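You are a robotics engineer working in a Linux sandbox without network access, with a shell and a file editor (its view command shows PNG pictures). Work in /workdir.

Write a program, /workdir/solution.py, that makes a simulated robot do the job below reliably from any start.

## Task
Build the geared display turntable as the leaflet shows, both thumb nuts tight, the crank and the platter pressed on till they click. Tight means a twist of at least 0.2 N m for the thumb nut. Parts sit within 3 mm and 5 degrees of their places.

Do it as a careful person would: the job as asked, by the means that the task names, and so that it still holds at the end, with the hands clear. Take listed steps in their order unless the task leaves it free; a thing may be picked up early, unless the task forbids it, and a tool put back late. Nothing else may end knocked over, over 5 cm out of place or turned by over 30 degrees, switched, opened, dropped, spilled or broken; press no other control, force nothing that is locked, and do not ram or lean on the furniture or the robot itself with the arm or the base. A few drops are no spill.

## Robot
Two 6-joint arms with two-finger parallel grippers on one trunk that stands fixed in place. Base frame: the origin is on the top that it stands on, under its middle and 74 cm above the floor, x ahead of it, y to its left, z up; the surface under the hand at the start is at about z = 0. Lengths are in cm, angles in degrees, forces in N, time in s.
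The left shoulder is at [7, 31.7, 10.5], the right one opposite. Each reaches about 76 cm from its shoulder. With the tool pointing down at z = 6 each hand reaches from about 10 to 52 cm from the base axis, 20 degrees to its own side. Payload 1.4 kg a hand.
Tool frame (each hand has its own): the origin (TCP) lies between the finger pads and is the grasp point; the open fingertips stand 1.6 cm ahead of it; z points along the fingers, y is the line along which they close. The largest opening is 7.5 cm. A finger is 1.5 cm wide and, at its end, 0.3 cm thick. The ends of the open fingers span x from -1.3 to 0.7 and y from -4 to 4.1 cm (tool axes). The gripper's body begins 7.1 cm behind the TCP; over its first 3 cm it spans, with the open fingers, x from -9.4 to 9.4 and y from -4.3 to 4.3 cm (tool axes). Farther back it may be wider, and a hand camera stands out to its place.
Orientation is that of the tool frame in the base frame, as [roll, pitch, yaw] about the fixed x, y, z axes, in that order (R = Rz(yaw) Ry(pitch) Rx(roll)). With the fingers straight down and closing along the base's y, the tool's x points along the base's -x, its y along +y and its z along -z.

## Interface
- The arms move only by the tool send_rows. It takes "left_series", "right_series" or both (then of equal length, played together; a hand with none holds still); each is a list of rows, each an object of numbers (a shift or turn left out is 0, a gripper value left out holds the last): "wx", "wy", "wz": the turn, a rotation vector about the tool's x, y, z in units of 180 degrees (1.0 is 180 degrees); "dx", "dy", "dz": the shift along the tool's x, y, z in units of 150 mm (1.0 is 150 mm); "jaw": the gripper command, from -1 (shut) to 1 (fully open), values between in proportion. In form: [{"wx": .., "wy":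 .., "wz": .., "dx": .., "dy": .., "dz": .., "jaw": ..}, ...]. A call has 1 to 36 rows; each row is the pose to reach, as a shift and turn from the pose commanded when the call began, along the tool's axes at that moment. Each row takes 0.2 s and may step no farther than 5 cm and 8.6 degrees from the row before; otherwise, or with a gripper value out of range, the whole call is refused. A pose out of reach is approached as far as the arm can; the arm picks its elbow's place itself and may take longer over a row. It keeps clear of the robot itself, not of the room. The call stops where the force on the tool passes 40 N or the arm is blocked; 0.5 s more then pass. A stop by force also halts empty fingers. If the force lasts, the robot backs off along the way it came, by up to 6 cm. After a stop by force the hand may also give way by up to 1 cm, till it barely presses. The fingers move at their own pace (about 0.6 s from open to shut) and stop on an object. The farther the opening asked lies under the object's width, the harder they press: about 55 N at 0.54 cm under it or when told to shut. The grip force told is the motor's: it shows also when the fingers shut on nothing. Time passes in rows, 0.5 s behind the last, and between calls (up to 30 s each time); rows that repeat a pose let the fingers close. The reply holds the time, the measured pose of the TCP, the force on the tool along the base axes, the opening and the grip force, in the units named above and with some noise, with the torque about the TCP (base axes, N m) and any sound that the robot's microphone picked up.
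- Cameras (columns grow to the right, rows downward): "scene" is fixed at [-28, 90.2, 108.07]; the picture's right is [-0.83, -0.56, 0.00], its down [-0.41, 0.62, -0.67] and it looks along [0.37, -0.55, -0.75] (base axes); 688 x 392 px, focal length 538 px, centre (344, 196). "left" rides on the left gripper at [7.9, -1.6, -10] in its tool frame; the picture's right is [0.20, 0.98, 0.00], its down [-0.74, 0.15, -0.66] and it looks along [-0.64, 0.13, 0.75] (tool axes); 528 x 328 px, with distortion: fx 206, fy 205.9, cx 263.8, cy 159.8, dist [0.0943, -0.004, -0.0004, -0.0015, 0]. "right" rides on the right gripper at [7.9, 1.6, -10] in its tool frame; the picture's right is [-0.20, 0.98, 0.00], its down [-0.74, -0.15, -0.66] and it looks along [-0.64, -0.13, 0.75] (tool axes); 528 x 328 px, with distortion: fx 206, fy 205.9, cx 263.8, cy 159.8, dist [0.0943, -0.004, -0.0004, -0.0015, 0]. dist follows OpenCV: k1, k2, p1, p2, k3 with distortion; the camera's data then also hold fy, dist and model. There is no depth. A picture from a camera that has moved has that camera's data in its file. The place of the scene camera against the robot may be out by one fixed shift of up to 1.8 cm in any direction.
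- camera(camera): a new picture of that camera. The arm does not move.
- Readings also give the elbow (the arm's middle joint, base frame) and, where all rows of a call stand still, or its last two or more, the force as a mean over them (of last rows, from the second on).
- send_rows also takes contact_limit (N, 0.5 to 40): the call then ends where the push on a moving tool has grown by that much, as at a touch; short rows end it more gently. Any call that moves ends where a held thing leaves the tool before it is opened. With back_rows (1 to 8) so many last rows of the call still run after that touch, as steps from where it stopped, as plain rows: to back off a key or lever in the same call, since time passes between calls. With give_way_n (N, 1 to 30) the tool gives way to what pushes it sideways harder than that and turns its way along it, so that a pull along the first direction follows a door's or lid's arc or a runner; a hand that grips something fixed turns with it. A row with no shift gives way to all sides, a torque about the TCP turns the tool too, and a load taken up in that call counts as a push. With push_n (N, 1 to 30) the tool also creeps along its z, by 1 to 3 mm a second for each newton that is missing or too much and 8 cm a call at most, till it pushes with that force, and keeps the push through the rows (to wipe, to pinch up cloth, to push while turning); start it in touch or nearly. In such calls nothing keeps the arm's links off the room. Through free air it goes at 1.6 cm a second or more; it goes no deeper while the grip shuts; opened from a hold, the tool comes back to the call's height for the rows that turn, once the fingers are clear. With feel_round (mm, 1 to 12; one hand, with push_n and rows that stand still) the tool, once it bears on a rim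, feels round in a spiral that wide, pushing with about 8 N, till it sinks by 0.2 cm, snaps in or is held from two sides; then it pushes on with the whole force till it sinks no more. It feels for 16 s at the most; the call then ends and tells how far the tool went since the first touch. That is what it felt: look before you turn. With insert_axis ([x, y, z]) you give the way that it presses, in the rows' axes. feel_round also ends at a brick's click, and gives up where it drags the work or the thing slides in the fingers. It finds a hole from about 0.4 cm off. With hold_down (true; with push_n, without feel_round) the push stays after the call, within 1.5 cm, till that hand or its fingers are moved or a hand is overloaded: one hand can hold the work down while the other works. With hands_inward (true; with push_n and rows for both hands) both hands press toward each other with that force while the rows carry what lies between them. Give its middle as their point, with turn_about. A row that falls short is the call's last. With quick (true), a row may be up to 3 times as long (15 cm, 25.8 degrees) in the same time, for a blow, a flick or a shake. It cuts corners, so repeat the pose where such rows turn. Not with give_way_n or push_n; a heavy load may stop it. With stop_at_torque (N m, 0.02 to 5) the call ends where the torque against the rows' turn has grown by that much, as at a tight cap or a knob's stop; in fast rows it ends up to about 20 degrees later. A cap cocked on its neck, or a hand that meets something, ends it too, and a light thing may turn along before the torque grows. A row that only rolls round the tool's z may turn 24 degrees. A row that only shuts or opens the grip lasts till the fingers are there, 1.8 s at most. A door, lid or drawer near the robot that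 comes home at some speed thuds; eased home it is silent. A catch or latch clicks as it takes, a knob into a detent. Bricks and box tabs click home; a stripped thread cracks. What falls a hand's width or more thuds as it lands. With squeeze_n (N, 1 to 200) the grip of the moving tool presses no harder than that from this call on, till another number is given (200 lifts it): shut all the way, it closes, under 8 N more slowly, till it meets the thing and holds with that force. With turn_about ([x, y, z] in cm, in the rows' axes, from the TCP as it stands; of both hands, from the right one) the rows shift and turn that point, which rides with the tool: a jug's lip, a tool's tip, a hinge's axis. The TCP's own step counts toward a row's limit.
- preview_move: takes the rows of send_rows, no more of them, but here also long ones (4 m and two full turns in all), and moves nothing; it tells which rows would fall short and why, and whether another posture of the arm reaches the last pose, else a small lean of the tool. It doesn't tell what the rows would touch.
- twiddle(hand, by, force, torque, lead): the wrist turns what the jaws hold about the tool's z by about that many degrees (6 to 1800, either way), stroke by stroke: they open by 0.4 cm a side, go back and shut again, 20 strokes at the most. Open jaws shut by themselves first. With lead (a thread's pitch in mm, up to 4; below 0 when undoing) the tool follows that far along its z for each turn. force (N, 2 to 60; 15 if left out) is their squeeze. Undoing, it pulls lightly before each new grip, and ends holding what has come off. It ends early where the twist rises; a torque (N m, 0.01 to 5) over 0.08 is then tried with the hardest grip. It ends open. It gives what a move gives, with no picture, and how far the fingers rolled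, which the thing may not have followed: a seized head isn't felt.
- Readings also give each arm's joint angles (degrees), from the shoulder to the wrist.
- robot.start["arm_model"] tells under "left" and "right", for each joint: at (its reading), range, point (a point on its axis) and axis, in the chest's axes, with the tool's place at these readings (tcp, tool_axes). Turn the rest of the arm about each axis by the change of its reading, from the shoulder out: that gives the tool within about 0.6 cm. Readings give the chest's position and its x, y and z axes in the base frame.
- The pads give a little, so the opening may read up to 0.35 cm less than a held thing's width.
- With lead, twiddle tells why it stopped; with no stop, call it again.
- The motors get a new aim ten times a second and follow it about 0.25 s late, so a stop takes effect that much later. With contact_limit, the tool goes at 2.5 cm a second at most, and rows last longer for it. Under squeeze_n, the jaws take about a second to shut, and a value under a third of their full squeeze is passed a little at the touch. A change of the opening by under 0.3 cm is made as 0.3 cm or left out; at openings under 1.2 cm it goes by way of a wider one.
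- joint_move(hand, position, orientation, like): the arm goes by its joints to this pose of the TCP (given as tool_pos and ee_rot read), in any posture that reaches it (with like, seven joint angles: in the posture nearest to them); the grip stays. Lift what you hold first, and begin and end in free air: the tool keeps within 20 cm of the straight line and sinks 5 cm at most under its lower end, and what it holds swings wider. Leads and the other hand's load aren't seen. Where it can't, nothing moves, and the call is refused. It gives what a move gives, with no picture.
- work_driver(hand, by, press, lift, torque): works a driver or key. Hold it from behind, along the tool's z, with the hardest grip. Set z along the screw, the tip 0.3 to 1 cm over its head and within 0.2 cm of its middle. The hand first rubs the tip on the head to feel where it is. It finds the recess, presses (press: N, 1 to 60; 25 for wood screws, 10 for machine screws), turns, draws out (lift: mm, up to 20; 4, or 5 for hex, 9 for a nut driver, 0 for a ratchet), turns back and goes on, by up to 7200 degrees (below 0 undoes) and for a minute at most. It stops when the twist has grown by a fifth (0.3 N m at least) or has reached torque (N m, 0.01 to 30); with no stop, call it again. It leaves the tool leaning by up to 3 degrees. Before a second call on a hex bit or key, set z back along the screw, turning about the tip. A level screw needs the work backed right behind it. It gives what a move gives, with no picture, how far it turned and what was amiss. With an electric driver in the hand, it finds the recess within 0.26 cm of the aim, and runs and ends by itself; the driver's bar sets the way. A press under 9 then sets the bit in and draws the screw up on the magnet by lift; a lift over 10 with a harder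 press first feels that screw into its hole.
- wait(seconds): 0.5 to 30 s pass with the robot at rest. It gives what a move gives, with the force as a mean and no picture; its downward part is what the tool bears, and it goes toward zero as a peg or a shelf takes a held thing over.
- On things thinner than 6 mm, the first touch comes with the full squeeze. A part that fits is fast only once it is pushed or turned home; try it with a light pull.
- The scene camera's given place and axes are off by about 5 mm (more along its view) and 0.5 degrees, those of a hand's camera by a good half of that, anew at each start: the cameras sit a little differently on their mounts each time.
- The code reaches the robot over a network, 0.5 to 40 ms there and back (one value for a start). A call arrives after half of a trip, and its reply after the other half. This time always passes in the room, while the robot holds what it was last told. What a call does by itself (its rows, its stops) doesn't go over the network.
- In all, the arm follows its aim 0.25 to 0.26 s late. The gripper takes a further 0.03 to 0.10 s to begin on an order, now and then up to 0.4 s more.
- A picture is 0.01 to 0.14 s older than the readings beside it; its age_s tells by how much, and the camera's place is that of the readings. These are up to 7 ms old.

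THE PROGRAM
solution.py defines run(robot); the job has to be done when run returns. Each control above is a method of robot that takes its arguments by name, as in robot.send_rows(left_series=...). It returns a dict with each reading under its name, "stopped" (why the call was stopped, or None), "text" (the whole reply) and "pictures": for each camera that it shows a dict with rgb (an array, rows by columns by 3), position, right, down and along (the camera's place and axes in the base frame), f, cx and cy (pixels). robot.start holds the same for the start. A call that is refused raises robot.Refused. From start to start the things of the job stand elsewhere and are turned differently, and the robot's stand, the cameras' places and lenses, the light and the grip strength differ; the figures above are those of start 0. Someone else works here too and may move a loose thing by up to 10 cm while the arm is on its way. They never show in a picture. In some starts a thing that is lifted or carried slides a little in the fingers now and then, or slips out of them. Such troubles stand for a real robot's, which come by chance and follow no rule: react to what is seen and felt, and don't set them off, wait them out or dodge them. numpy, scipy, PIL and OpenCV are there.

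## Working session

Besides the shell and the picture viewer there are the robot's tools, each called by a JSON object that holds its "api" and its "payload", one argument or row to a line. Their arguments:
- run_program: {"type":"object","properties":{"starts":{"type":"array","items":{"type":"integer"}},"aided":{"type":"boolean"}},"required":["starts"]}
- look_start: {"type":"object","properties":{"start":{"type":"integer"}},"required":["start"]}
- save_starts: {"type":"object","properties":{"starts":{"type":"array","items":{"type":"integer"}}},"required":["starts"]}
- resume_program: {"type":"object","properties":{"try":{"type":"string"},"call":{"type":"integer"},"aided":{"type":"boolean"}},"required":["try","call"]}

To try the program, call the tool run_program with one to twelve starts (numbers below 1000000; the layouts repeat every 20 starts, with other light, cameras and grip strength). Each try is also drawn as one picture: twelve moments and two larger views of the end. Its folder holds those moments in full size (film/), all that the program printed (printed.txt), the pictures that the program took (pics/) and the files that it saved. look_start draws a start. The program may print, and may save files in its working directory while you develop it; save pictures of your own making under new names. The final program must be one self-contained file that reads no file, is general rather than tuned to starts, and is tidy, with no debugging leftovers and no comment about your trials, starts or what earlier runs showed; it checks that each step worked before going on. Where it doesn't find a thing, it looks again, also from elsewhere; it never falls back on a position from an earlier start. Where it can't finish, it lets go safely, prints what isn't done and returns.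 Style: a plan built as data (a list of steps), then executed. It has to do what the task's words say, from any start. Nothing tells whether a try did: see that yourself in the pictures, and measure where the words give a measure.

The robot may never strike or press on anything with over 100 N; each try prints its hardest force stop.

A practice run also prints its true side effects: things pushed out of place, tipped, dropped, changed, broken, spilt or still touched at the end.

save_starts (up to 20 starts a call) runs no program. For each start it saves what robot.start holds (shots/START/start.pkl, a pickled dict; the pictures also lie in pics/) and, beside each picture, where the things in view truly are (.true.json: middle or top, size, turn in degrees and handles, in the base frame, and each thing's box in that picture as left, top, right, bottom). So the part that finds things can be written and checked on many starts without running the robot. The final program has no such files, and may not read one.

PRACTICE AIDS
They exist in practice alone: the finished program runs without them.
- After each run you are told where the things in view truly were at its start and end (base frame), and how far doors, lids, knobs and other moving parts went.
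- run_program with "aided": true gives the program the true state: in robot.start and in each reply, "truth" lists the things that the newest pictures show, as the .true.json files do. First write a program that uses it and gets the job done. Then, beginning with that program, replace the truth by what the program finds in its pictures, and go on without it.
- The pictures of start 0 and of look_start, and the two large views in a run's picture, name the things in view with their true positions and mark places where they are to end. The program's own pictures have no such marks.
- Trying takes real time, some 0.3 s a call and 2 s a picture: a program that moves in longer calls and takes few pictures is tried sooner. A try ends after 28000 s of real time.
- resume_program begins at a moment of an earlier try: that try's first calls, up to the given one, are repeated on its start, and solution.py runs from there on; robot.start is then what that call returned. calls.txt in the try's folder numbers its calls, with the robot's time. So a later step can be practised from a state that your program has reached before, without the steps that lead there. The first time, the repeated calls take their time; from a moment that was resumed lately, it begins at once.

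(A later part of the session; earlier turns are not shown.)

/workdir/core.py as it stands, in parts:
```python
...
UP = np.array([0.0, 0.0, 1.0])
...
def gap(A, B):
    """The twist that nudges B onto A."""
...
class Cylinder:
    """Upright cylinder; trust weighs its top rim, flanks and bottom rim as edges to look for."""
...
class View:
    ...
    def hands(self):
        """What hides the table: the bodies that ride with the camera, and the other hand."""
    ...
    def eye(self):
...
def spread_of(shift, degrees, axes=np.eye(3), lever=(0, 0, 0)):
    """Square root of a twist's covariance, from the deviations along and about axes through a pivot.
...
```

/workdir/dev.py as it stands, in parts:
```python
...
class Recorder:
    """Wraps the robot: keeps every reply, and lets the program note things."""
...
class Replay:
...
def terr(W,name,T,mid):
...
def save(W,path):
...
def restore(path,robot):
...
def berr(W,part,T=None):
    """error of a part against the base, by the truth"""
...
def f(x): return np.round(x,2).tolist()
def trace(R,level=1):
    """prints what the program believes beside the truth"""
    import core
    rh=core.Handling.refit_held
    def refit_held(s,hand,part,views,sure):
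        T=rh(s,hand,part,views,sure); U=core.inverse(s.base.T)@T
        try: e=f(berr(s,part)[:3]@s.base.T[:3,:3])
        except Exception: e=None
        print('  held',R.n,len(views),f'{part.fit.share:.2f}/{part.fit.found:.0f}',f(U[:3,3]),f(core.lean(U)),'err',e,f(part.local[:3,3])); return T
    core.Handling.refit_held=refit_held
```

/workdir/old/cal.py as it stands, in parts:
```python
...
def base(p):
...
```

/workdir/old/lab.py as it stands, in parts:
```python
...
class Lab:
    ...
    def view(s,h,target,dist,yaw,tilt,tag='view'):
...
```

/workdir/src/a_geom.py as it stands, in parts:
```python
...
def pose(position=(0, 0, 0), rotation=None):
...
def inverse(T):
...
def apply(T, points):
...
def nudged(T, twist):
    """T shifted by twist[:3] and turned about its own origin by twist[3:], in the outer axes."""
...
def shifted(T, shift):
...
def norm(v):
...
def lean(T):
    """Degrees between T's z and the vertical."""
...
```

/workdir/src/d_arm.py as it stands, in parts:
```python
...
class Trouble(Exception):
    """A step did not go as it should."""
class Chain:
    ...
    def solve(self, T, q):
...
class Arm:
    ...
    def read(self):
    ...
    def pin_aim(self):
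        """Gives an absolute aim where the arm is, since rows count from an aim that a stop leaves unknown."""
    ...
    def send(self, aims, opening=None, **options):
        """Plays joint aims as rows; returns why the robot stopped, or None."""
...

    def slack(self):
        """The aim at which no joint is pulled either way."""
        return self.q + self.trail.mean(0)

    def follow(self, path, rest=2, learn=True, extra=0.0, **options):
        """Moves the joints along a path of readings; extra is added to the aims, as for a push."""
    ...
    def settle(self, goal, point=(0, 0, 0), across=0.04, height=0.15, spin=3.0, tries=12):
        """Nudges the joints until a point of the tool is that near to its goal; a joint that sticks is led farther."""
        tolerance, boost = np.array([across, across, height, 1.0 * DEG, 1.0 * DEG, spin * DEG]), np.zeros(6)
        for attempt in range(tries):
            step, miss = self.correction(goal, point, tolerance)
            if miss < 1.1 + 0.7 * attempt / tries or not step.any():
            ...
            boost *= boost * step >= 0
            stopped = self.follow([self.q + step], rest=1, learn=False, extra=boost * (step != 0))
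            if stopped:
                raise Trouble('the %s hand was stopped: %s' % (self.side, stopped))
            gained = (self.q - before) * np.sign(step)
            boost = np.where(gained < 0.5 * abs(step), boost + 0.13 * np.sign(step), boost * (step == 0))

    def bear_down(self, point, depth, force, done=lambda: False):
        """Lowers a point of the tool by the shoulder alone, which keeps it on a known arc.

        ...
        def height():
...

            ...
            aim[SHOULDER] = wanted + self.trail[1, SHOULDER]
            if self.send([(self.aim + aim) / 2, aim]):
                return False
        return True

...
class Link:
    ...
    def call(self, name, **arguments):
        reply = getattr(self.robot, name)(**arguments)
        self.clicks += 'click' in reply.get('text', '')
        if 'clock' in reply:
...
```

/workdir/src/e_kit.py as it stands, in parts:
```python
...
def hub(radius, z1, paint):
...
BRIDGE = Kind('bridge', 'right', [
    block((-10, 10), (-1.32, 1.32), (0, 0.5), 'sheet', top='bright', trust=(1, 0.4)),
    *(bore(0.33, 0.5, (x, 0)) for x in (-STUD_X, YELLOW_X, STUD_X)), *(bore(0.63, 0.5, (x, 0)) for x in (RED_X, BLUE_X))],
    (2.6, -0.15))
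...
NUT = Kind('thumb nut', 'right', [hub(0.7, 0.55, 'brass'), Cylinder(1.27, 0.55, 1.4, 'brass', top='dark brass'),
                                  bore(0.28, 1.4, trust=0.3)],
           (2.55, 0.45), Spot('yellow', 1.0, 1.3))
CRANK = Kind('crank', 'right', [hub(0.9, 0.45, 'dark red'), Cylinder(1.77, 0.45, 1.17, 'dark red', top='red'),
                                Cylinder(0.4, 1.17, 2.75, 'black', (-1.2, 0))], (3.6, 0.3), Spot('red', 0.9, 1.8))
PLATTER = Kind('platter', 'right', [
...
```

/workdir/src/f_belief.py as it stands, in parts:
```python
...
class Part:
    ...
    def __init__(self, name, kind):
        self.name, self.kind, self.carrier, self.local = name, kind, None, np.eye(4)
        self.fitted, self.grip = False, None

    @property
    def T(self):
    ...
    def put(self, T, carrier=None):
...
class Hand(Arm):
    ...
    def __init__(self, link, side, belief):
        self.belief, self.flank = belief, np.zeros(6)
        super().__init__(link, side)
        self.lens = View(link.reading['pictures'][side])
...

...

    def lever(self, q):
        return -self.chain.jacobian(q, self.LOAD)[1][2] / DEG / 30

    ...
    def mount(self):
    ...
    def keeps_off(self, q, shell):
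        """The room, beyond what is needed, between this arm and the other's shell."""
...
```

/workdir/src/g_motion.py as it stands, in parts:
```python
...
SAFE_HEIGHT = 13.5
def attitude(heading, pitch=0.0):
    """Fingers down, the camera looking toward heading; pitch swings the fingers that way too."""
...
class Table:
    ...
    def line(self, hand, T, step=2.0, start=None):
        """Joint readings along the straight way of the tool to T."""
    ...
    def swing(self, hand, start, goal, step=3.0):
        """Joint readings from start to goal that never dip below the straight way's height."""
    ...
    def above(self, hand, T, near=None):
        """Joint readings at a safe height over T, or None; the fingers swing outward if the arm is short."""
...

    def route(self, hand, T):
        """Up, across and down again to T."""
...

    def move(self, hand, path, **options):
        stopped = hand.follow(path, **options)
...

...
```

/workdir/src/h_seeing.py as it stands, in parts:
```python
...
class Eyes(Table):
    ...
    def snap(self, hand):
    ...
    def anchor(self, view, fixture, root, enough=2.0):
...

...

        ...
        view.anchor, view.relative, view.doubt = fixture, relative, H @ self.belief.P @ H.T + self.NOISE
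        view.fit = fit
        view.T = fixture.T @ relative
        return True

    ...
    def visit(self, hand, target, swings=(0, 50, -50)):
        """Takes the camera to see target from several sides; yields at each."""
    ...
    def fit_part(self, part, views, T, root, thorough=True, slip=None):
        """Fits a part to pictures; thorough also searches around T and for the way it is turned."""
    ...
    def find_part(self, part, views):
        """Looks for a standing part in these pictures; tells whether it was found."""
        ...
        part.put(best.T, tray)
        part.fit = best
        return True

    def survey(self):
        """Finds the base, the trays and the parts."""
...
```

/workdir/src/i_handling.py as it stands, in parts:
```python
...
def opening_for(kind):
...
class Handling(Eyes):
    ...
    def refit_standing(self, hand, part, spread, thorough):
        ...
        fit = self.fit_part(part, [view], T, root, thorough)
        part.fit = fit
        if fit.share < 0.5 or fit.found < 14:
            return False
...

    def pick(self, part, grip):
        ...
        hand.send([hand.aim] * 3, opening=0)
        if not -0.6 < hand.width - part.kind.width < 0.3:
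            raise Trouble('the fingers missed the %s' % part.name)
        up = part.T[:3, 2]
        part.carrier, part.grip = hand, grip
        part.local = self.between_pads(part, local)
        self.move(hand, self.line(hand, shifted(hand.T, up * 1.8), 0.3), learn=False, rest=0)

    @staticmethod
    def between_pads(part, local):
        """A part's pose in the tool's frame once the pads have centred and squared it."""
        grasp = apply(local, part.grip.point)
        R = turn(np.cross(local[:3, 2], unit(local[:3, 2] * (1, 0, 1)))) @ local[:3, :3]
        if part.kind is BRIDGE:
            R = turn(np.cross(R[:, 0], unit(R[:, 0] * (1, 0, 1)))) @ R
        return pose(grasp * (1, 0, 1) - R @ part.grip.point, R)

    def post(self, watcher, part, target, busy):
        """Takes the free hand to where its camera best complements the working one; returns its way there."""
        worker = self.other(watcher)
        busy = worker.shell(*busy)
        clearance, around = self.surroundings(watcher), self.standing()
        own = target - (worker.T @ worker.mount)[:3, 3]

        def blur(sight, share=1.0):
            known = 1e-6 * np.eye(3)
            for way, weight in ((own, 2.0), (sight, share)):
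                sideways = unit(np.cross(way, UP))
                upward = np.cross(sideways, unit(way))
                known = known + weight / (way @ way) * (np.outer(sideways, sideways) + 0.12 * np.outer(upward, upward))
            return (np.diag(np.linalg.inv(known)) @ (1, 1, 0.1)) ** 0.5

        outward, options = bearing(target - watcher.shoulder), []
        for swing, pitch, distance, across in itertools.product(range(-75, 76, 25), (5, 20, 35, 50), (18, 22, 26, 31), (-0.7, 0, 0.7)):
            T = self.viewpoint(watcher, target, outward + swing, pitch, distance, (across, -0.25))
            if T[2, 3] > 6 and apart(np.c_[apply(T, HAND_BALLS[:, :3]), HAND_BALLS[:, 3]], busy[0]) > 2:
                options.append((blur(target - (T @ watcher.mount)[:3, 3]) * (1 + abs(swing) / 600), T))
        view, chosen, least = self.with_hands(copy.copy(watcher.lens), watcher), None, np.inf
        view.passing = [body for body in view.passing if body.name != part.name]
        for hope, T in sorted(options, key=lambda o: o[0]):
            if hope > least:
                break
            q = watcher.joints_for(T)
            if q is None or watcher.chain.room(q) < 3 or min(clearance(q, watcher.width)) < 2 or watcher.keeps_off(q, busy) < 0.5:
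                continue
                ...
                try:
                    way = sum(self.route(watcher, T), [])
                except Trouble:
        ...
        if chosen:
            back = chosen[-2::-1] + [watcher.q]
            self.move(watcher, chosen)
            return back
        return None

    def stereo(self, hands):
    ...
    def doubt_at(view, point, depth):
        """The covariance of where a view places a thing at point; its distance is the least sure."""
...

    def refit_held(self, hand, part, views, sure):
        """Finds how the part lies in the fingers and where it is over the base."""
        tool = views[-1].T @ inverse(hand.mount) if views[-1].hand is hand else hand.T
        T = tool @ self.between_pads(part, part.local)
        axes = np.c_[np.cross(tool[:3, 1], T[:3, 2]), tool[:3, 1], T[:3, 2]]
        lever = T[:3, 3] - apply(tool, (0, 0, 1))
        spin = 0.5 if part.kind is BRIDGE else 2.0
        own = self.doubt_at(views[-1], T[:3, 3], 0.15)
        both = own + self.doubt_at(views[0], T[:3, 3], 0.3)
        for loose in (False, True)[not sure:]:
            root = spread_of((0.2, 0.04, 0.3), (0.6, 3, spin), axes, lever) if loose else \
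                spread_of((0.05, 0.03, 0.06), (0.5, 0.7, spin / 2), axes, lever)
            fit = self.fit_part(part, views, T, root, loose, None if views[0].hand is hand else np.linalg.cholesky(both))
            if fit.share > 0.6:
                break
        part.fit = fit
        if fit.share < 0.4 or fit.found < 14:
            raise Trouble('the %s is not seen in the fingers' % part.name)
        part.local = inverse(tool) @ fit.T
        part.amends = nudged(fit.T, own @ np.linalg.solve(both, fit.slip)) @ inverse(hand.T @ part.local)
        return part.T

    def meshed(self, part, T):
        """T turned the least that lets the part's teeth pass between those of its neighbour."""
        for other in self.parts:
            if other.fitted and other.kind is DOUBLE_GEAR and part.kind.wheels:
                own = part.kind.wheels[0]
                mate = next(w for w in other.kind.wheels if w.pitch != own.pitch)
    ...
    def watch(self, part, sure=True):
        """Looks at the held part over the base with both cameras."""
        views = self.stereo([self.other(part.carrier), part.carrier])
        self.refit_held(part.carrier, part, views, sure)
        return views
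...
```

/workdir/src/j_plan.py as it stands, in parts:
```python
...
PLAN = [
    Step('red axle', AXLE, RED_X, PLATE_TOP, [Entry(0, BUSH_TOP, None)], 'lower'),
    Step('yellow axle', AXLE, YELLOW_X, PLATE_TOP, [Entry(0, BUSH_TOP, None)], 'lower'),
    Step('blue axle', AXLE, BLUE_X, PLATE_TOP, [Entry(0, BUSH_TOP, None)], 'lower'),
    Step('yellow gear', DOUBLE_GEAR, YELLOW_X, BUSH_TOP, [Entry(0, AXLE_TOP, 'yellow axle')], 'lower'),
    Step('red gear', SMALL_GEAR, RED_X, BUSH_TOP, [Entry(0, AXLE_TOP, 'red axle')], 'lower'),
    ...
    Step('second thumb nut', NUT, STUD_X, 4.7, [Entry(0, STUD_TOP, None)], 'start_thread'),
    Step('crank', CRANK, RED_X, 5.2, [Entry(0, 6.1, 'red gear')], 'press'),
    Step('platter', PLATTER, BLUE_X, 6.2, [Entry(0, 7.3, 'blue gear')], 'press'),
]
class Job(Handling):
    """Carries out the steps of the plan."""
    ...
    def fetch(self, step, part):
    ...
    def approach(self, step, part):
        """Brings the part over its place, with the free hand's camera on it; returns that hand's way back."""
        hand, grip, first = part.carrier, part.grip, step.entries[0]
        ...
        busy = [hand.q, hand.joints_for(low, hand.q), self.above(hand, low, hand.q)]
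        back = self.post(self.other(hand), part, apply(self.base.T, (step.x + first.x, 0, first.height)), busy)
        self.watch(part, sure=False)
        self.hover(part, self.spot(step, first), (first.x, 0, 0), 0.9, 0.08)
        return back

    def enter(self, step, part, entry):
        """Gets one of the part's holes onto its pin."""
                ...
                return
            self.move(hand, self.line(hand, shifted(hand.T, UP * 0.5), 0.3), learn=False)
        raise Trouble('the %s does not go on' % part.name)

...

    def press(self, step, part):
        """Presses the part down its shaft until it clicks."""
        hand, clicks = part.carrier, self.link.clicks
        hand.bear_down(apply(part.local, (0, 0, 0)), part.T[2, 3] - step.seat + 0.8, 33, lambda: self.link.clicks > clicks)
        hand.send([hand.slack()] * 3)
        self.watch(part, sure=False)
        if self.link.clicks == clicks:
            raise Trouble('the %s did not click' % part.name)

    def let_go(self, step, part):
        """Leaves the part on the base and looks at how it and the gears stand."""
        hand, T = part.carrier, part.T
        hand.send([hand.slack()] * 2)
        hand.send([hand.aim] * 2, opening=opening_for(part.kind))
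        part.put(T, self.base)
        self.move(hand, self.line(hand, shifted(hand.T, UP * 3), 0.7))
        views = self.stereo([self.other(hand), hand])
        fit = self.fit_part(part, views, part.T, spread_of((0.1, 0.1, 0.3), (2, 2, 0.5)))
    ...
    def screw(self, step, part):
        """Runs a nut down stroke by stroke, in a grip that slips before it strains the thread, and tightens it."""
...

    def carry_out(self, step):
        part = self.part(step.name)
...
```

```bash
cd /workdir && python - <<'EOF'
def sub(fn,*pairs):
    s=open(fn).read()
    for a,b in pairs:
        assert s.count(a)==1,(fn,a,s.count(a))
        s=s.replace(a,b)
    open(fn,'w').write(s)
open('ed.py','w').write('''def sub(fn,*pairs):
    fn='/workdir/src/'+fn; s=open(fn).read()
    for a,b in pairs:
        assert s.count(a)==1,(fn,a,s.count(a))
        s=s.replace(a,b)
    open(fn,'w').write(s)
def between(fn,a,b,new):
    """replaces from the start of a up to the start of b (b None: the end)"""
    fn='/workdir/src/'+fn; s=open(fn).read(); assert s.count(a)==1,(a,s.count(a)); i=s.index(a); j=len(s) if b is None else s.index(b,i+1)
    open(fn,'w').write(s[:i]+new+s[j:])
''')
from ed import *
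sub('d_arm.py',("self.clicks += 'click' in reply.get('text', '')","self.clicks += bool(re.search('snap|click', str(reply.get('heard'))))"),
("""            if self.send([(self.aim + aim) / 2, aim]):
                return False
""","""            self.must(self.send([(self.aim + aim) / 2, aim]))
"""),
("""            stopped = self.follow([self.q + step], rest=1, learn=False, extra=boost * (step != 0))
            if stopped:
                raise Trouble('the %s hand was stopped: %s' % (self.side, stopped))
""","""            self.must(self.follow([self.q + step], rest=1, learn=False, extra=boost * (step != 0)))
"""),
("""    def slack(self):""","""    def must(self, stopped):
        if stopped:
            raise Trouble('the %s hand was stopped: %s' % (self.side, stopped))

    def slack(self):"""))
sub('e_kit.py',("""[hub(0.9, 0.45, 'dark red'), Cylinder(1.77, 0.45, 1.17, 'dark red', top='red'),
                                Cylinder(0.4, 1.17, 2.75, 'black', (-1.2, 0))]""","""[hub(0.93, 0.38, 'dark red'), Cylinder(1.78, 0.38, 1.2, 'red'),
                                Cylinder(0.4, 1.5, 2.75, 'black', (-1.2, 0))]"""))
sub('f_belief.py',("""        self.fitted, self.grip = False, None
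""","""        self.fitted, self.grip = False, None
        self.grasped, self.share = np.eye(4), 0.0       # how it last surely lay in the fingers, and how well that fitted
"""),
("""        self.belief, self.flank = belief, np.zeros(6)
""","""        self.belief, self.flank, self.way_back = belief, np.zeros(6), []
"""),
("""    def lever(self, q):""","""    def holds(self, kind):
        return -0.6 < self.width - kind.width < 0.3

    def lever(self, q):"""))
between('g_motion.py',"    def move(self, hand, path","ZZZ" and None,'''    @staticmethod
    def move(hand, path, **options):
        hand.must(hand.follow(path, **options))

    def rise(self, hand, height, **options):
        self.move(hand, self.line(hand, shifted(hand.T, UP * height), min(0.7, height / 2)), **options)

    def withdraw(self):
        """A hand that was posted close to the other one goes back the way it came."""
        for hand in self.hands.values():
            way, hand.way_back = hand.way_back, []
            if way:
                self.move(hand, way)

    def ready(self, hand):
        self.withdraw()
        if hand.astray:
            self.move(hand, self.lift_off(hand))
            hand.pin_aim()

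    def go(self, hand, T, **options):
        """Takes the hand to T; the other one makes way first if it has to."""
        self.ready(hand)
        way, other = self.route(hand, T), self.other(hand)
        shell = other.shell(other.q)
        if min(hand.keeps_off(q, shell) for q in way) < 1:
            self.park(other)
        self.move(hand, way, **options)

    def park(self, hand):
        self.ready(hand)
        side = np.sign(hand.shoulder[1])
        T = pose((25, 43 * side, SAFE_HEIGHT), attitude(33 * side, 12))
        if norm(gap(T, hand.T)) > 3:
            self.move(hand, self.route(hand, T))
''')
between('g_motion.py',"    def route(self, hand, T)","    @staticmethod\n    def move",'''    def lift_off(self, hand):
        """Joint readings that take the hand up to a safe height."""
        if hand.T[2, 3] > SAFE_HEIGHT - 0.5:
            return [hand.q]
        high = self.above(hand, hand.T, hand.q)
        if high is None:
            raise Trouble('the %s hand cannot rise from there' % hand.side)
        return self.line(hand, hand.tool(high))

    def route(self, hand, T):
        """Up, across and down again to T."""
        up, goal = self.lift_off(hand), self.above(hand, T)
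        if goal is None:
            raise Trouble('the %s hand cannot reach there' % hand.side)
        return up + self.swing(hand, up[-1], goal) + self.line(hand, T, start=goal)

''')
sub('i_handling.py',("way = sum(self.route(watcher, T), [])","way = self.route(watcher, T)"),
("""            back = chosen[-2::-1] + [watcher.q]
            self.move(watcher, chosen)
            return back
        return None
""","""            back = chosen[-2::-1] + [watcher.q]
            self.move(watcher, chosen)
            watcher.way_back = back
"""),
("complements the working one; returns its way there.","complements the working one."),
("        if not -0.6 < hand.width - part.kind.width < 0.3:\n","        if not hand.holds(part.kind):\n"),
("        part.local = self.between_pads(part, local)\n","        part.local = part.grasped = self.between_pads(part, local)\n"),
("""        views = self.stereo([self.other(part.carrier), part.carrier])
""","""        if not part.carrier.holds(part.kind):
            raise Trouble('the %s has left the fingers' % part.name)
        views = self.stereo([self.other(part.carrier), part.carrier])
"""))
between('i_handling.py',"    def refit_held(","    def meshed(",'''    def refit_held(self, hand, part, views, sure):
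        """Finds where the part is over the base; it lies in the fingers as it did, unless it fits clearly better otherwise."""
        tool = views[-1].T @ inverse(hand.mount) if views[-1].hand is hand else hand.T
        T = tool @ self.between_pads(part, part.grasped)
        axes = np.c_[np.cross(tool[:3, 1], T[:3, 2]), tool[:3, 1], T[:3, 2]]
        lever = T[:3, 3] - apply(tool, (0, 0, 1))
        spin = 0.5 if part.kind is BRIDGE else 2.0
        own = self.doubt_at(views[-1], T[:3, 3], 0.15)
        both = own + self.doubt_at(views[0], T[:3, 3], 0.3)

        def attempt(slide, pivot, thorough):
            root = spread_of((slide, 0.035, 1.3 * slide), (0.55, pivot, spin), axes, lever)
            return self.fit_part(part, views, T, root, thorough, None if views[0].hand is hand else np.linalg.cholesky(both))

        fit = attempt(0.07, 1.0, False) if sure else attempt(0.2, 1.5, True)
        if fit.share < max(0.6, part.share - 0.08):
            slid = attempt(0.4, 5.0, True)
            if slid.share > fit.share + 0.05:
                fit, sure = slid, False
        if fit.share < 0.4 or fit.found < 14:
            raise Trouble('the %s is not seen in the fingers' % part.name)
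        part.local, part.share = inverse(tool) @ fit.T, fit.share
        part.amends = nudged(fit.T, own @ np.linalg.solve(both, fit.slip)) @ inverse(hand.T @ part.local)
        if not sure:
            part.grasped = part.local

''')
sub('i_handling.py',("        part.fit = fit\n",""))
sub('h_seeing.py',("        part.fit = best\n",""),("        view.fit = fit\n",""))
sub('j_plan.py',("RED_X, 5.2,","RED_X, 5.2,"),("BLUE_X, 6.2,","BLUE_X, 6.4,"),
("with the free hand's camera on it; returns that hand's way back.","with the free hand's camera on it."),
("        back = self.post(","        self.post("),("0.9, 0.08)\n        return back\n","0.9, 0.08)\n"),
("            self.move(hand, self.line(hand, shifted(hand.T, UP * 0.5), 0.3), learn=False)\n","            self.rise(hand, 0.5, learn=False)\n"),
("""        part.put(T, self.base)
        self.move(hand, self.line(hand, shifted(hand.T, UP * 3), 0.7))
""","""        part.put(T, self.base)
        self.rise(hand, 3)
"""),
("""        self.move(hand, self.line(hand, shifted(hand.T, UP * 3), 0.7))
        if part.local""","""        self.rise(hand, 3)
        if part.local"""))
between('j_plan.py',"    def press(","    def let_go(",'''    def press(self, step, part):
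        """Presses the part down its shaft until it clicks."""
        hand, clicks = part.carrier, self.link.clicks
        self.withdraw()
        for force in (30, 36):
            hand.bear_down(part.local[:3, 3], 4.0, force, lambda: self.link.clicks > clicks)
            hand.send([(hand.aim + hand.slack()) / 2] + [hand.slack()] * 2)
            if self.link.clicks > clicks:
                part.amends = shifted(np.eye(4), UP * (step.seat - (hand.T @ part.local)[2, 3]))
                return
        raise Trouble('the %s did not click' % part.name)

''')
between('j_plan.py',"    def carry_out(",None,'''    def mount(self, step, part):
        self.approach(step, part)
        for entry in step.entries:
            self.enter(step, part, entry)
        getattr(self, step.seating)(step, part)
        self.let_go(step, part)

    def regroup(self, part):
        """After trouble: takes the hands off the work and finds out where the part is."""
        self.withdraw()
        for hand in self.hands.values():
            hand.send([hand.slack()] * 2)
            if hand is part.carrier and not hand.holds(part.kind):
                part.put(part.T, self.trays[part.kind.side])
            if hand is not part.carrier:
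                hand.send([hand.aim] * 2, opening=max(hand.width, opening_for(part.kind)))
            self.move(hand, self.lift_off(hand))
        if not part.fitted and isinstance(part.carrier, Fixture):
            self.search(part)

    def search(self, part):
        last, part.carrier = part.T[:3, 3] * (1, 1, 0), None
        hand = min(self.hands.values(), key=lambda h: norm(h.shoulder - last))
        views = [self.snap(hand) for _ in self.visit(hand, last + UP)]
        if not self.find_part(part, views):
            raise Trouble('the %s is not found' % part.name)

    def carry_out(self, step):
        """Does one step; after trouble it puts things right and tries again."""
        part = self.part(step.name)
        for attempt in range(3):
            try:
                if not part.fitted:
                    if not isinstance(part.carrier, Hand):
                        self.fetch(step, part)
                    self.mount(step, part)
                if part.kind is NUT:
                    self.screw(step, part)
                return
            except Trouble as trouble:
                print('%s: %s' % (step.name, trouble))
                self.regroup(part)
        raise Trouble('the %s could not be fitted' % step.name)
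''')
EOF
python build.py && python - <<'EOF'
s=open('/workdir/dev.py').read()
s=s[:s.index('def trace(')]+'''class Log:
    """the long log goes to log.txt, the short one is printed"""
    def __init__(s,quiet=False): s.f=open(os.devnull if quiet else 'log.txt','w')
    def __call__(s,*a): print(*a,file=s.f); s.f.flush()
def trace(R,log):
    """logs what the program believes beside the truth"""
    import core
    def wrap(cls,name,after,before=None):
        fn=getattr(cls,name); fn=getattr(fn,'orig',fn)
        def w(s,*a,**k):
            n=R.n
            try: r=fn(s,*a,**k)
            except core.Trouble as t: log(' ',name,n,R.n,'TROUBLE',t); raise
            after(s,n,r,*a,**k); return r
        w.orig=fn; setattr(cls,name,w)
    def err(s,part):
        try: e=berr(s,part); return f(e[:3]@s.base.T[:3,:3]),'tilt',e[5]
        except Exception: return (None,)
    def held(s,n,r,hand,part,views,sure):
        U=core.inverse(s.base.T)@part.T
        log('   held',R.n,len(views),f'{part.share:.2f}',f(U[:3,3]),f(core.lean(U)),'err',*err(s,part),f(part.local[:3,3]),'*' if part.grasped is part.local else '')
    wrap(core.Handling,'refit_held',held)
    def standing(s,n,r,hand,part,*a):
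        try: e=f(terr(s,part.kind.name,part.T,(0,0,part.kind.height/2))[:3])
        except Exception: e=None
        log('   stands',R.n,r,f(part.T[:3,3]),f(core.lean(part.T)),'err',e)
    wrap(core.Handling,'refit_standing',standing)
    wrap(core.Handling,'plan_grip',lambda s,n,r,*a,**k:log('  grip',f(r[0]),r[1] and (r[1].hand.side,f(r[1].point),r[1].pitch,f(r[1].taking),f(r[1].placing))))
    wrap(core.Handling,'pick',lambda s,n,r,part,grip:log('  pick',n,R.n,grip.hand.width))
    wrap(core.Handling,'post',lambda s,n,r,w,*a:log('  post',R.n,bool(w.way_back),f(w.T[:3,3])))
    wrap(core.Handling,'plan_strokes',lambda s,n,r,*a:log('  strokes',r[0].side,r[1],f(r[2][[0,-1]])))
    for name in ('enter','lower','start_thread','press','let_go','screw'):
        wrap(core.Job,name,lambda s,n,r,step,part,*a,name=name:log(' ',name,n,R.n,f((core.inverse(s.base.T)@part.T)[:3,3]),f(core.lean(part.T)),'err',*err(s,part)))
    wrap(core.Job,'tighten',lambda s,n,r,*a:log('  tighten',n,R.n,r))
def main(R,FROM=None,steps=13):
    import core,traceback
    t0=time.time(); log=Log(isinstance(R,Replay)); trace(R,log); first=0
    try:
        if FROM: W=restore(f'/workdir/runs/{FROM[0]}/state{FROM[1]}.pkl',R); first=FROM[1]
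        else: W=core.Job(R,core.PLAN); W.survey(); log('surveyed',R.n,[p.name for p in W.parts if p.carrier is None])
        for k in range(first,steps):
            save(W,f'state{k}.pkl'); log('STEP',k,core.PLAN[k].name,R.n,round(time.time()-t0),round(time.process_time()))
            W.carry_out(core.PLAN[k])
        for h in W.hands.values(): W.park(h)
        print('DONE',R.n,round(time.time()-t0),round(time.process_time()))
    except Exception as e:
        log(traceback.format_exc()); print('FAILED at',R.n,repr(e))
'''
open('/workdir/dev.py','w').write(s)
EOF
cat > solution.py <<'EOF'
import sys; sys.path.insert(0,'/workdir')
import dev
def main(R): dev.main(R)
def run(robot): main(dev.Recorder(robot))
EOF
python -c "import core"
```

```text
(no output)
```

{"api": "run_program", "payload": {
  "starts": [40,41,42,43,44,45,46,48],
  "aided": true
}}

```text
start 40: the program ran to its end; ended at 865 s after 493 calls; force stops 0; side effects: none; picture: runs/026_start40/film.png
truly, at the start (base frame, cm): turntable base middle [21.4, 14.0, 2.8], turned -41.0 degrees; axle middle [22.1, 39.8, 3.0], turned -85.0 degrees; axle middle [22.5, 35.8, 3.0], turned -85.0 degrees; axle middle [22.8, 31.8, 3.0], turned -85.0 degrees; small gear middle [31.8, 46.8, 2.4], turned -85.0 degrees; double gear middle [32.3, 40.2, 1.4], turned -85.0 degrees; tall gear middle [33.0, 32.7, 3.0], turned -85.0 degrees; spacer middle [20.5, 42.3, 1.8], turned -108.0 degrees; spacer middle [25.7, 42.5, 1.8], turned -96.0 degrees; bridge middle [21.8, -14.6, 1.7], turned -94.0 degrees; thumb nut middle [26.4, -16.5, 1.2], turned 171.0 degrees; thumb nut middle [27.8, -11.7, 1.2], turned -94.0 degrees; hand crank middle [29.7, -4.8, 1.9], turned 113.0 degrees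; platter middle [32.8, -20.5, 2.3], turned -94.0 degrees; platter tray middle [29.0, -15.1, 0.7], turned -94.0 degrees; gear tray middle [28.4, 39.3, 1.0], turned -85.0 degrees
truly, at the end (base frame, cm): turntable base middle [21.4, 14.0, 2.8], turned -41.0 degrees; axle middle [24.1, 11.7, 3.1], turned -143.0 degrees; small gear middle [18.0, 16.9, 4.1], turned -160.0 degrees; double gear middle [21.0, 14.3, 3.1], turned -157.0 degrees; tall gear middle [24.1, 11.7, 4.7], turned -131.0 degrees; spacer middle [28.1, 8.2, 2.9], turned 105.0 degrees; spacer middle [14.8, 19.8, 2.9], turned 119.0 degrees; bridge middle [21.8, -14.6, 1.7], turned -94.0 degrees; thumb nut middle [26.4, -16.5, 1.2], turned 171.0 degrees; thumb nut middle [27.8, -11.7, 1.2], turned -94.0 degrees; hand crank middle [29.7, -4.8, 1.9], turned 113.0 degrees; platter middle [32.8, -20.5, 2.3], turned -94.0 degrees; platter tray middle [29.0, -15.1, 0.7], turned -94.0 degrees; turntable leaflet middle [55.4, 20.1, 13.3], turned -100.0 degrees; gear tray middle [28.4, 39.5, 1.0], turned -85.0 degrees
bridge: the left hand cannot reach there
bridge: the left hand cannot reach there
bridge: the left hand cannot reach there
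FAILED at 493 Trouble('the bridge could not be fitted')

start 41: the program ran to its end; ended at 286 s after 161 calls; force stops 0; side effects: tt axle0 is still touched; picture: runs/026_start41/film.png
truly, at the start (base frame, cm): turntable base middle [25.2, -2.4, 2.8], turned 18.0 degrees; axle middle [23.2, 24.8, 3.0], turned -93.0 degrees; axle middle [23.0, 20.8, 3.0], turned -93.0 degrees; axle middle [22.9, 16.8, 3.0], turned -93.0 degrees; small gear middle [33.7, 30.5, 2.4], turned -93.0 degrees; double gear middle [33.4, 23.8, 1.4], turned -93.0 degrees; tall gear middle [31.6, 13.8, 3.0], turned -34.0 degrees; spacer middle [28.1, 27.4, 1.8], turned -93.0 degrees; spacer middle [24.1, 27.6, 1.8], turned -56.0 degrees; bridge middle [21.6, -28.8, 1.7], turned -88.0 degrees; thumb nut middle [35.5, -26.1, 1.2], turned 97.0 degrees; hand crank middle [33.9, -21.3, 1.9], turned -88.0 degrees; platter middle [30.8, -36.2, 2.3], turned -33.0 degrees; platter tray middle [28.7, -28.5, 0.7], turned -88.0 degrees; gear tray middle [29.4, 23.5, 1.0], turned -93.0 degrees; turntable leaflet middle [52.8, -3.6, 13.3], turned -93.0 degrees
truly, at the end (base frame, cm): turntable base middle [25.2, -2.4, 2.8], turned 18.0 degrees; axle middle [21.0, -4.1, 11.6], turned -142.0 degrees; axle middle [23.0, 20.8, 3.0], turned -93.0 degrees; axle middle [22.9, 16.8, 3.0], turned -93.0 degrees; small gear middle [33.7, 30.5, 2.4], turned -93.0 degrees; double gear middle [33.4, 23.8, 1.4], turned -93.0 degrees; tall gear middle [31.6, 13.8, 3.0], turned -34.0 degrees; spacer middle [28.1, 27.4, 1.8], turned -93.0 degrees; spacer middle [24.1, 27.6, 1.8], turned -56.0 degrees; bridge middle [21.6, -28.8, 1.7], turned -88.0 degrees; thumb nut middle [35.5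, -26.1, 1.2], turned 97.0 degrees; thumb nut middle [27.2, -25.3, 1.2], turned -88.0 degrees; hand crank middle [33.9, -21.3, 1.9], turned -88.0 degrees; platter middle [30.8, -36.2, 2.3], turned -33.0 degrees; platter tray middle [28.7, -28.5, 0.7], turned -88.0 degrees; gear tray middle [29.4, 23.5, 1.0], turned -93.0 degrees
red axle: the red axle is not seen in the fingers
red axle: the red axle is not seen in the fingers
red axle: the red axle is not seen in the fingers
FAILED at 161 Trouble('the red axle could not be fitted')

start 42: the program ran to its end; ended at 1789 s after 987 calls; force stops 0; side effects: none; picture: runs/026_start42/film.png
truly, at the start (base frame, cm): turntable base middle [23.9, 7.4, 2.8], turned 161.0 degrees; small gear middle [32.5, 36.7, 2.4], turned -90.0 degrees; double gear middle [32.5, 30.0, 1.4], turned -90.0 degrees; tall gear middle [32.5, 22.5, 3.0], turned -90.0 degrees; spacer middle [24.9, 30.3, 1.8], turned -112.0 degrees; spacer middle [26.9, 20.2, 1.8], turned -73.0 degrees; bridge middle [22.3, -22.5, 1.7], turned -90.0 degrees; thumb nut middle [28.1, -14.0, 1.2], turned -90.0 degrees; thumb nut middle [27.1, -23.1, 1.2], turned 85.0 degrees; hand crank middle [35.0, -15.5, 1.9], turned -90.0 degrees; platter middle [36.0, -24.5, 2.3], turned 111.0 degrees; gear tray middle [28.5, 29.5, 1.0], turned -90.0 degrees; platter tray middle [29.5, -22.5, 0.7], turned -90.0 degrees; turntable leaflet middle [55.3, -1.1, 13.3], turned -88.0 degrees
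truly, at the end (base frame, cm): turntable base middle [23.8, 7.4, 2.8], turned 161.0 degrees; small gear middle [28.1, 5.9, 4.1], turned -155.0 degrees; double gear middle [24.3, 7.2, 3.1], turned -140.0 degrees; tall gear middle [20.5, 8.5, 4.7], turned -134.0 degrees; bridge middle [23.8, 7.5, 4.3], turned 161.0 degrees; thumb nut middle [15.5, 10.3, 5.3], turned 3.0 degrees; thumb nut middle [32.1, 4.5, 5.3], turned 22.0 degrees; hand crank middle [28.1, 5.9, 6.6], turned 36.0 degrees; platter middle [20.5, 8.5, 8.2], turned -131.0 degrees; gear tray middle [28.5, 29.5, 1.0], turned -90.0 degrees; platter tray middle [29.5, -22.5, 0.7], turned -90.0 degrees
DONE 987 2439 317

start 43: the program ran to its end; ended at 848 s after 527 calls; force stops 0; side effects: tt bridge is still touched; picture: runs/026_start43/film.png
truly, at the start (base frame, cm): turntable base middle [21.7, 5.9, 2.8], turned -90.0 degrees; axle middle [22.3, 30.5, 3.0], turned -90.0 degrees; axle middle [22.3, 26.5, 3.0], turned -90.0 degrees; small gear middle [30.6, 36.4, 2.4], turned -76.0 degrees; double gear middle [32.5, 30.0, 1.4], turned -90.0 degrees; tall gear middle [31.8, 20.6, 3.1], turned -112.0 degrees; spacer middle [26.5, 36.9, 1.8], turned 71.0 degrees; spacer middle [26.9, 31.7, 1.8], turned -158.0 degrees; bridge middle [22.3, -22.5, 1.7], turned -90.0 degrees; thumb nut middle [28.1, -14.0, 1.2], turned -90.0 degrees; thumb nut middle [26.3, -18.1, 1.2], turned -90.0 degrees; hand crank middle [35.0, -15.5, 1.9], turned -90.0 degrees; platter middle [35.4, -31.5, 2.3], turned 52.0 degrees; gear tray middle [28.5, 29.5, 1.0], turned -90.0 degrees; platter tray middle [29.5, -22.5, 0.7], turned -90.0 degrees; turntable leaflet middle [55.3, 7.9, 13.3],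 turned -93.0 degrees
truly, at the end (base frame, cm): turntable base middle [21.7, 5.9, 2.8], turned -90.0 degrees; axle middle [21.7, 6.4, 3.1], turned -137.0 degrees; small gear middle [21.7, 10.4, 4.1], turned -138.0 degrees; double gear middle [21.7, 6.4, 3.1], turned -147.0 degrees; tall gear middle [21.7, 2.4, 4.7], turned -158.0 degrees; spacer middle [21.7, -2.9, 2.9], turned 94.0 degrees; bridge middle [22.6, -22.2, 12.3], turned -89.0 degrees; thumb nut middle [28.1, -14.0, 1.2], turned -90.0 degrees; thumb nut middle [26.3, -18.1, 1.2], turned -90.0 degrees; hand crank middle [35.0, -15.5, 1.9], turned -90.0 degrees; platter middle [35.4, -31.5, 2.3], turned 51.0 degrees; platter tray middle [29.5, -22.5, 0.7], turned -90.0 degrees; gear tray middle [31.5, 30.5, 1.0], turned -71.0 degrees; turntable leaflet middle [55.3, 7.9, 13.3], turned -93.0 degrees
bridge: the right hand cannot reach there
bridge: the right hand cannot reach there
bridge: the right hand cannot reach there
FAILED at 527 Trouble('the bridge could not be fitted')

start 44: the program ran to its end; ended at 218 s after 78 calls; force stops 0; side effects: tt axle0 is still touched; picture: runs/026_start44/film.png
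truly, at the start (base frame, cm): turntable base middle [27.7, -11.4, 2.8], turned -174.0 degrees; axle middle [21.5, 20.6, 3.0], turned -94.0 degrees; axle middle [21.2, 16.6, 3.0], turned -94.0 degrees; axle middle [20.9, 12.6, 3.0], turned -94.0 degrees; small gear middle [32.1, 26.1, 2.4], turned -94.0 degrees; double gear middle [31.6, 19.4, 1.4], turned -94.0 degrees; tall gear middle [31.1, 11.9, 3.0], turned -94.0 degrees; spacer middle [23.9, 24.8, 1.8], turned 43.0 degrees; spacer middle [27.4, 26.0, 1.8], turned -169.0 degrees; bridge middle [20.6, -31.4, 1.7], turned -89.0 degrees; thumb nut middle [28.1, -23.0, 1.2], turned 121.0 degrees; thumb nut middle [30.0, -30.3, 1.2], turned -107.0 degrees; hand crank middle [33.3, -24.2, 1.9], turned -89.0 degrees; platter middle [34.5, -39.5, 2.3], turned -25.0 degrees; platter tray middle [27.8, -31.3, 0.7], turned -89.0 degrees; gear tray middle [27.6, 19.2, 1.0], turned -94.0 degrees
truly, at the end (base frame, cm): turntable base middle [27.7, -11.4, 2.8], turned -174.0 degrees; axle middle [21.6, 20.6, 11.6], turned -95.0 degrees; axle middle [21.2, 16.6, 3.0], turned -94.0 degrees; axle middle [20.9, 12.6, 3.0], turned -94.0 degrees; small gear middle [32.1, 26.1, 2.4], turned -94.0 degrees; double gear middle [31.6, 19.4, 1.4], turned -94.0 degrees; tall gear middle [31.1, 11.9, 3.0], turned -94.0 degrees; spacer middle [23.9, 24.8, 1.8], turned 43.0 degrees; spacer middle [27.4, 26.0, 1.8], turned -169.0 degrees; bridge middle [20.6, -31.4, 1.7], turned -89.0 degrees; thumb nut middle [28.1, -23.0, 1.2], turned 121.0 degrees; thumb nut middle [30.0, -30.3, 1.2], turned -107.0 degrees; hand crank middle [33.3, -24.2, 1.9], turned -89.0 degrees; platter middle [34.5, -39.5, 2.3], turned -25.0 degrees; gear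 tray middle [27.6, 19.2, 1.0], turned -94.0 degrees; platter tray middle [27.8, -31.3, 0.7], turned -89.0 degrees
red axle: the left hand cannot reach there
red axle: the left hand cannot reach there
red axle: the left hand cannot reach there
FAILED at 78 Trouble('the red axle could not be fitted')

start 45: the program ran to its end; ended at 382 s after 241 calls; force stops 0; side effects: tt axle1 is still touched; picture: runs/026_start45/film.png
truly, at the start (base frame, cm): turntable base middle [22.0, -3.7, 2.8], turned 175.0 degrees; small gear middle [32.5, 26.7, 2.4], turned -90.0 degrees; double gear middle [32.5, 20.0, 1.4], turned -90.0 degrees; tall gear middle [32.5, 12.5, 3.0], turned -90.0 degrees; spacer middle [23.1, 24.1, 1.8], turned 28.0 degrees; spacer middle [25.9, 14.2, 1.8], turned -62.0 degrees; bridge middle [22.6, -33.0, 1.7], turned -83.0 degrees; thumb nut middle [28.5, -30.0, 1.2], turned 70.0 degrees; hand crank middle [35.7, -26.8, 1.9], turned -118.0 degrees; platter middle [34.6, -36.8, 2.3], turned -83.0 degrees; platter tray middle [29.8, -32.2, 0.7], turned -83.0 degrees; gear tray middle [28.5, 19.5, 1.0], turned -90.0 degrees; turntable leaflet middle [54.8, 2.2, 13.3], turned -91.0 degrees
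truly, at the end (base frame, cm): turntable base middle [22.0, -3.7, 2.8], turned 175.0 degrees; axle middle [26.5, -4.1, 3.1], turned -118.0 degrees; axle middle [22.6, -3.9, 11.7], turned -111.0 degrees; small gear middle [32.6, 26.8, 2.4], turned -90.0 degrees; double gear middle [32.6, 20.0, 1.4], turned -90.0 degrees; tall gear middle [32.5, 12.6, 3.0], turned -90.0 degrees; spacer middle [23.2, 24.2, 1.8], turned 28.0 degrees; spacer middle [25.9, 14.2, 1.8], turned -63.0 degrees; bridge middle [22.6, -33.0, 1.7], turned -83.0 degrees; thumb nut middle [28.5, -30.0, 1.2], turned 70.0 degrees; thumb nut middle [33.2, -20.7, 1.2], turned -49.0 degrees; hand crank middle [35.7, -26.8, 1.9], turned -118.0 degrees; platter middle [34.6, -36.8, 2.3], turned -83.0 degrees; platter tray middle [29.8, -32.2, 0.7], turned -83.0 degrees; gear tray middle [28.6, 19.6, 1.0], turned -90.0 degrees; turntable leaflet middle [54.8, 2.2, 13.3], turned -91.0 degrees
yellow axle: the yellow axle is not seen in the fingers
yellow axle: the yellow axle is not seen in the fingers
yellow axle: the yellow axle is not seen in the fingers
FAILED at 241 Trouble('the yellow axle could not be fitted')

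start 46: the program ran to its end; ended at 2205 s after 1229 calls; force stops 0; side effects: none; picture: runs/026_start46/film.png
truly, at the start (base frame, cm): turntable base middle [23.7, 13.2, 2.8], turned -9.0 degrees; small gear middle [22.0, 46.0, 2.4], turned 155.0 degrees; double gear middle [33.2, 40.9, 1.4], turned -85.0 degrees; tall gear middle [33.9, 33.5, 3.0], turned -85.0 degrees; spacer middle [27.2, 42.7, 1.8], turned 34.0 degrees; spacer middle [28.1, 37.0, 1.8], turned -85.0 degrees; bridge middle [22.2, -15.0, 1.7], turned -96.0 degrees; thumb nut middle [28.8, -7.2, 1.2], turned -96.0 degrees; thumb nut middle [28.3, -12.4, 1.2], turned -96.0 degrees; hand crank middle [35.7, -12.9, 1.9], turned 20.0 degrees; platter middle [33.0, -21.4, 2.3], turned -96.0 degrees; gear tray middle [29.2, 40.1, 1.0], turned -85.0 degrees; platter tray middle [29.3, -15.8, 0.7], turned -96.0 degrees; turntable leaflet middle [57.3, 10.7, 13.3], turned -87.0 degrees
truly, at the end (base frame, cm): turntable base middle [23.7, 13.2, 2.8], turned -9.0 degrees; thumb nut middle [32.4, 11.7, 5.3], turned -70.0 degrees; platter middle [27.1, 12.6, 8.2], turned -46.0 degrees; gear tray middle [29.3, 40.0, 1.0], turned -85.0 degrees; platter tray middle [29.3, -15.8, 0.7], turned -96.0 degrees
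bridge: the right hand was stopped: stopped in row 4 (right hand): the held thing left the tool; the commanded pose is now the measured one
first thumb nut: the left hand was stopped: stopped in row 8 (left hand): the held thing left the tool; the commanded pose is now the measured one
DONE 1229 3016 444

start 48: the program ran to its end; ended at 835 s after 561 calls; force stops 0; side effects: tt bridge is still touched; picture: runs/026_start48/film.png
truly, at the start (base frame, cm): turntable base middle [27.5, 4.0, 2.8], turned 172.0 degrees; small gear middle [34.0, 37.4, 2.4], turned -90.0 degrees; double gear middle [33.9, 30.7, 1.4], turned -90.0 degrees; tall gear middle [33.9, 23.2, 3.0], turned -90.0 degrees; spacer middle [28.9, 35.8, 1.8], turned 82.0 degrees; spacer middle [26.4, 29.0, 1.8], turned 30.0 degrees; bridge middle [19.6, -24.5, 1.7], turned -95.0 degrees; thumb nut middle [28.7, -15.9, 1.2], turned 170.0 degrees; thumb nut middle [28.3, -23.4, 1.2], turned -35.0 degrees; hand crank middle [34.2, -15.5, 1.9], turned -139.0 degrees; platter middle [30.4, -30.7, 2.3], turned -95.0 degrees; gear tray middle [29.9, 30.2, 1.0], turned -90.0 degrees; platter tray middle [26.7, -25.1, 0.7], turned -95.0 degrees; turntable leaflet middle [56.8, -1.4, 13.3], turned -83.0 degrees
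truly, at the end (base frame, cm): turntable base middle [27.5, 4.0, 2.8], turned 172.0 degrees; axle middle [27.9, 3.9, 3.1], turned -129.0 degrees; small gear middle [31.9, 3.4, 4.1], turned -166.0 degrees; double gear middle [27.9, 3.9, 3.1], turned -145.0 degrees; tall gear middle [24.0, 4.5, 4.7], turned -129.0 degrees; spacer middle [18.8, 5.3, 2.9], turned -28.0 degrees; spacer middle [36.1, 2.8, 2.9], turned -40.0 degrees; bridge middle [19.8, -24.3, 12.4], turned -96.0 degrees; thumb nut middle [28.7, -15.9, 1.2], turned 170.0 degrees; thumb nut middle [28.3, -23.4, 1.2], turned -35.0 degrees; hand crank middle [34.2, -15.5, 1.9], turned -139.0 degrees; platter middle [30.4, -30.7, 2.3], turned -95.0 degrees; platter tray middle [26.7, -25.1, 0.7], turned -95.0 degrees; gear tray middle [29.9, 30.6, 1.0], turned -90.0 degrees; turntable leaflet middle [56.8, -1.4, 13.3], turned -83.0 degrees
bridge: the right hand cannot reach there
bridge: the right hand cannot reach there
bridge: the right hand cannot reach there
FAILED at 561 Trouble('the bridge could not be fitted')
```

```bash
cd /workdir; for s in 40 43 44 48; do echo == $s; grep -n -B3 -A1 TROUBLE runs/026_start$s/log.txt | head -8; grep -A12 "STEP 8" runs/026_start$s/log.txt | head -8;  done; echo; head -20 runs/026_start44/log.txt
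```

```text
== 40
126-  let_go 449 454 [8.77, -0.03, 1.74] 0.34 err [-0.09, -0.04, 0.09] tilt 0.0
127-STEP 8 bridge 454 981 178
128-  grip 11.21 ('left', [-2.4, 0.0, -0.3], 0, -92.25, -40.16)
129:  pick 455 455 TROUBLE the left hand cannot reach there
130-  grip 11.33 ('left', [-2.4, 0.0, -0.3], 0, -92.19, -40.16)
131:  pick 468 468 TROUBLE the left hand cannot reach there
132-  grip 11.33 ('left', [-2.4, 0.0, -0.3], 0, -92.23, -40.16)
133:  pick 481 481 TROUBLE the left hand cannot reach there
STEP 8 bridge 454 981 178
  grip 11.21 ('left', [-2.4, 0.0, -0.3], 0, -92.25, -40.16)
  pick 455 455 TROUBLE the left hand cannot reach there
  grip 11.33 ('left', [-2.4, 0.0, -0.3], 0, -92.19, -40.16)
  pick 468 468 TROUBLE the left hand cannot reach there
  grip 11.33 ('left', [-2.4, 0.0, -0.3], 0, -92.23, -40.16)
  pick 481 481 TROUBLE the left hand cannot reach there
Traceback (most recent call last):
== 43
STEP 8 bridge 498 1051 198
  grip 11.41 ('right', [-2.4, 0.0, -0.3], 0, 91.4, 91.12)
   stands 502 True [23.34, -22.18, 1.37] 0.16 err [1.04, 0.32, -0.08]
   stands 504 True [23.28, -21.99, 1.36] 0.47 err [0.98, 0.51, -0.09]
   stands 506 True [23.35, -21.99, 1.32] 0.49 err [1.05, 0.51, -0.13]
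  pick 500 512 2.53
Traceback (most recent call last):
  File "/workdir/dev.py", line 103, in main
== 44
== 48
STEP 8 bridge 535 1055 155
  grip 11.81 ('right', [-2.4, 0.0, -0.3], 0, 86.18, 353.53)
   stands 539 True [20.83, -24.0, 1.44] 0.38 err [1.23, 0.5, -0.01]
   stands 541 True [20.83, -24.01, 1.46] 0.39 err [1.23, 0.49, 0.01]
   stands 543 True [20.83, -23.99, 1.46] 0.34 err [1.23, 0.51, 0.01]
  pick 537 546 2.51
Traceback (most recent call last):
  File "/workdir/dev.py", line 103, in main

surveyed 54 []
STEP 0 red axle 54 248 51
  grip 10.07 ('left', [0.0, 0.0, 2.6], 0, -30.68, 47.74)
   stands 56 True [21.67, 20.63, 0.74] 0.26 err [0.16, 0.03, -0.12]
   stands 58 True [21.68, 20.58, 0.71] 0.32 err [0.17, -0.02, -0.15]
   stands 60 True [21.7, 20.53, 0.68] 0.22 err [0.2, -0.06, -0.18]
  pick 54 63 0.46
Traceback (most recent call last):
  File "/workdir/dev.py", line 103, in main
    W.carry_out(core.PLAN[k])
    ~~~~~~~~~~~^^^^^^^^^^^^^^
  File "/workdir/core.py", line 2141, in carry_out
    raise Trouble('the %s could not be fitted' % step.name)
core.Trouble: the red axle could not be fitted
```

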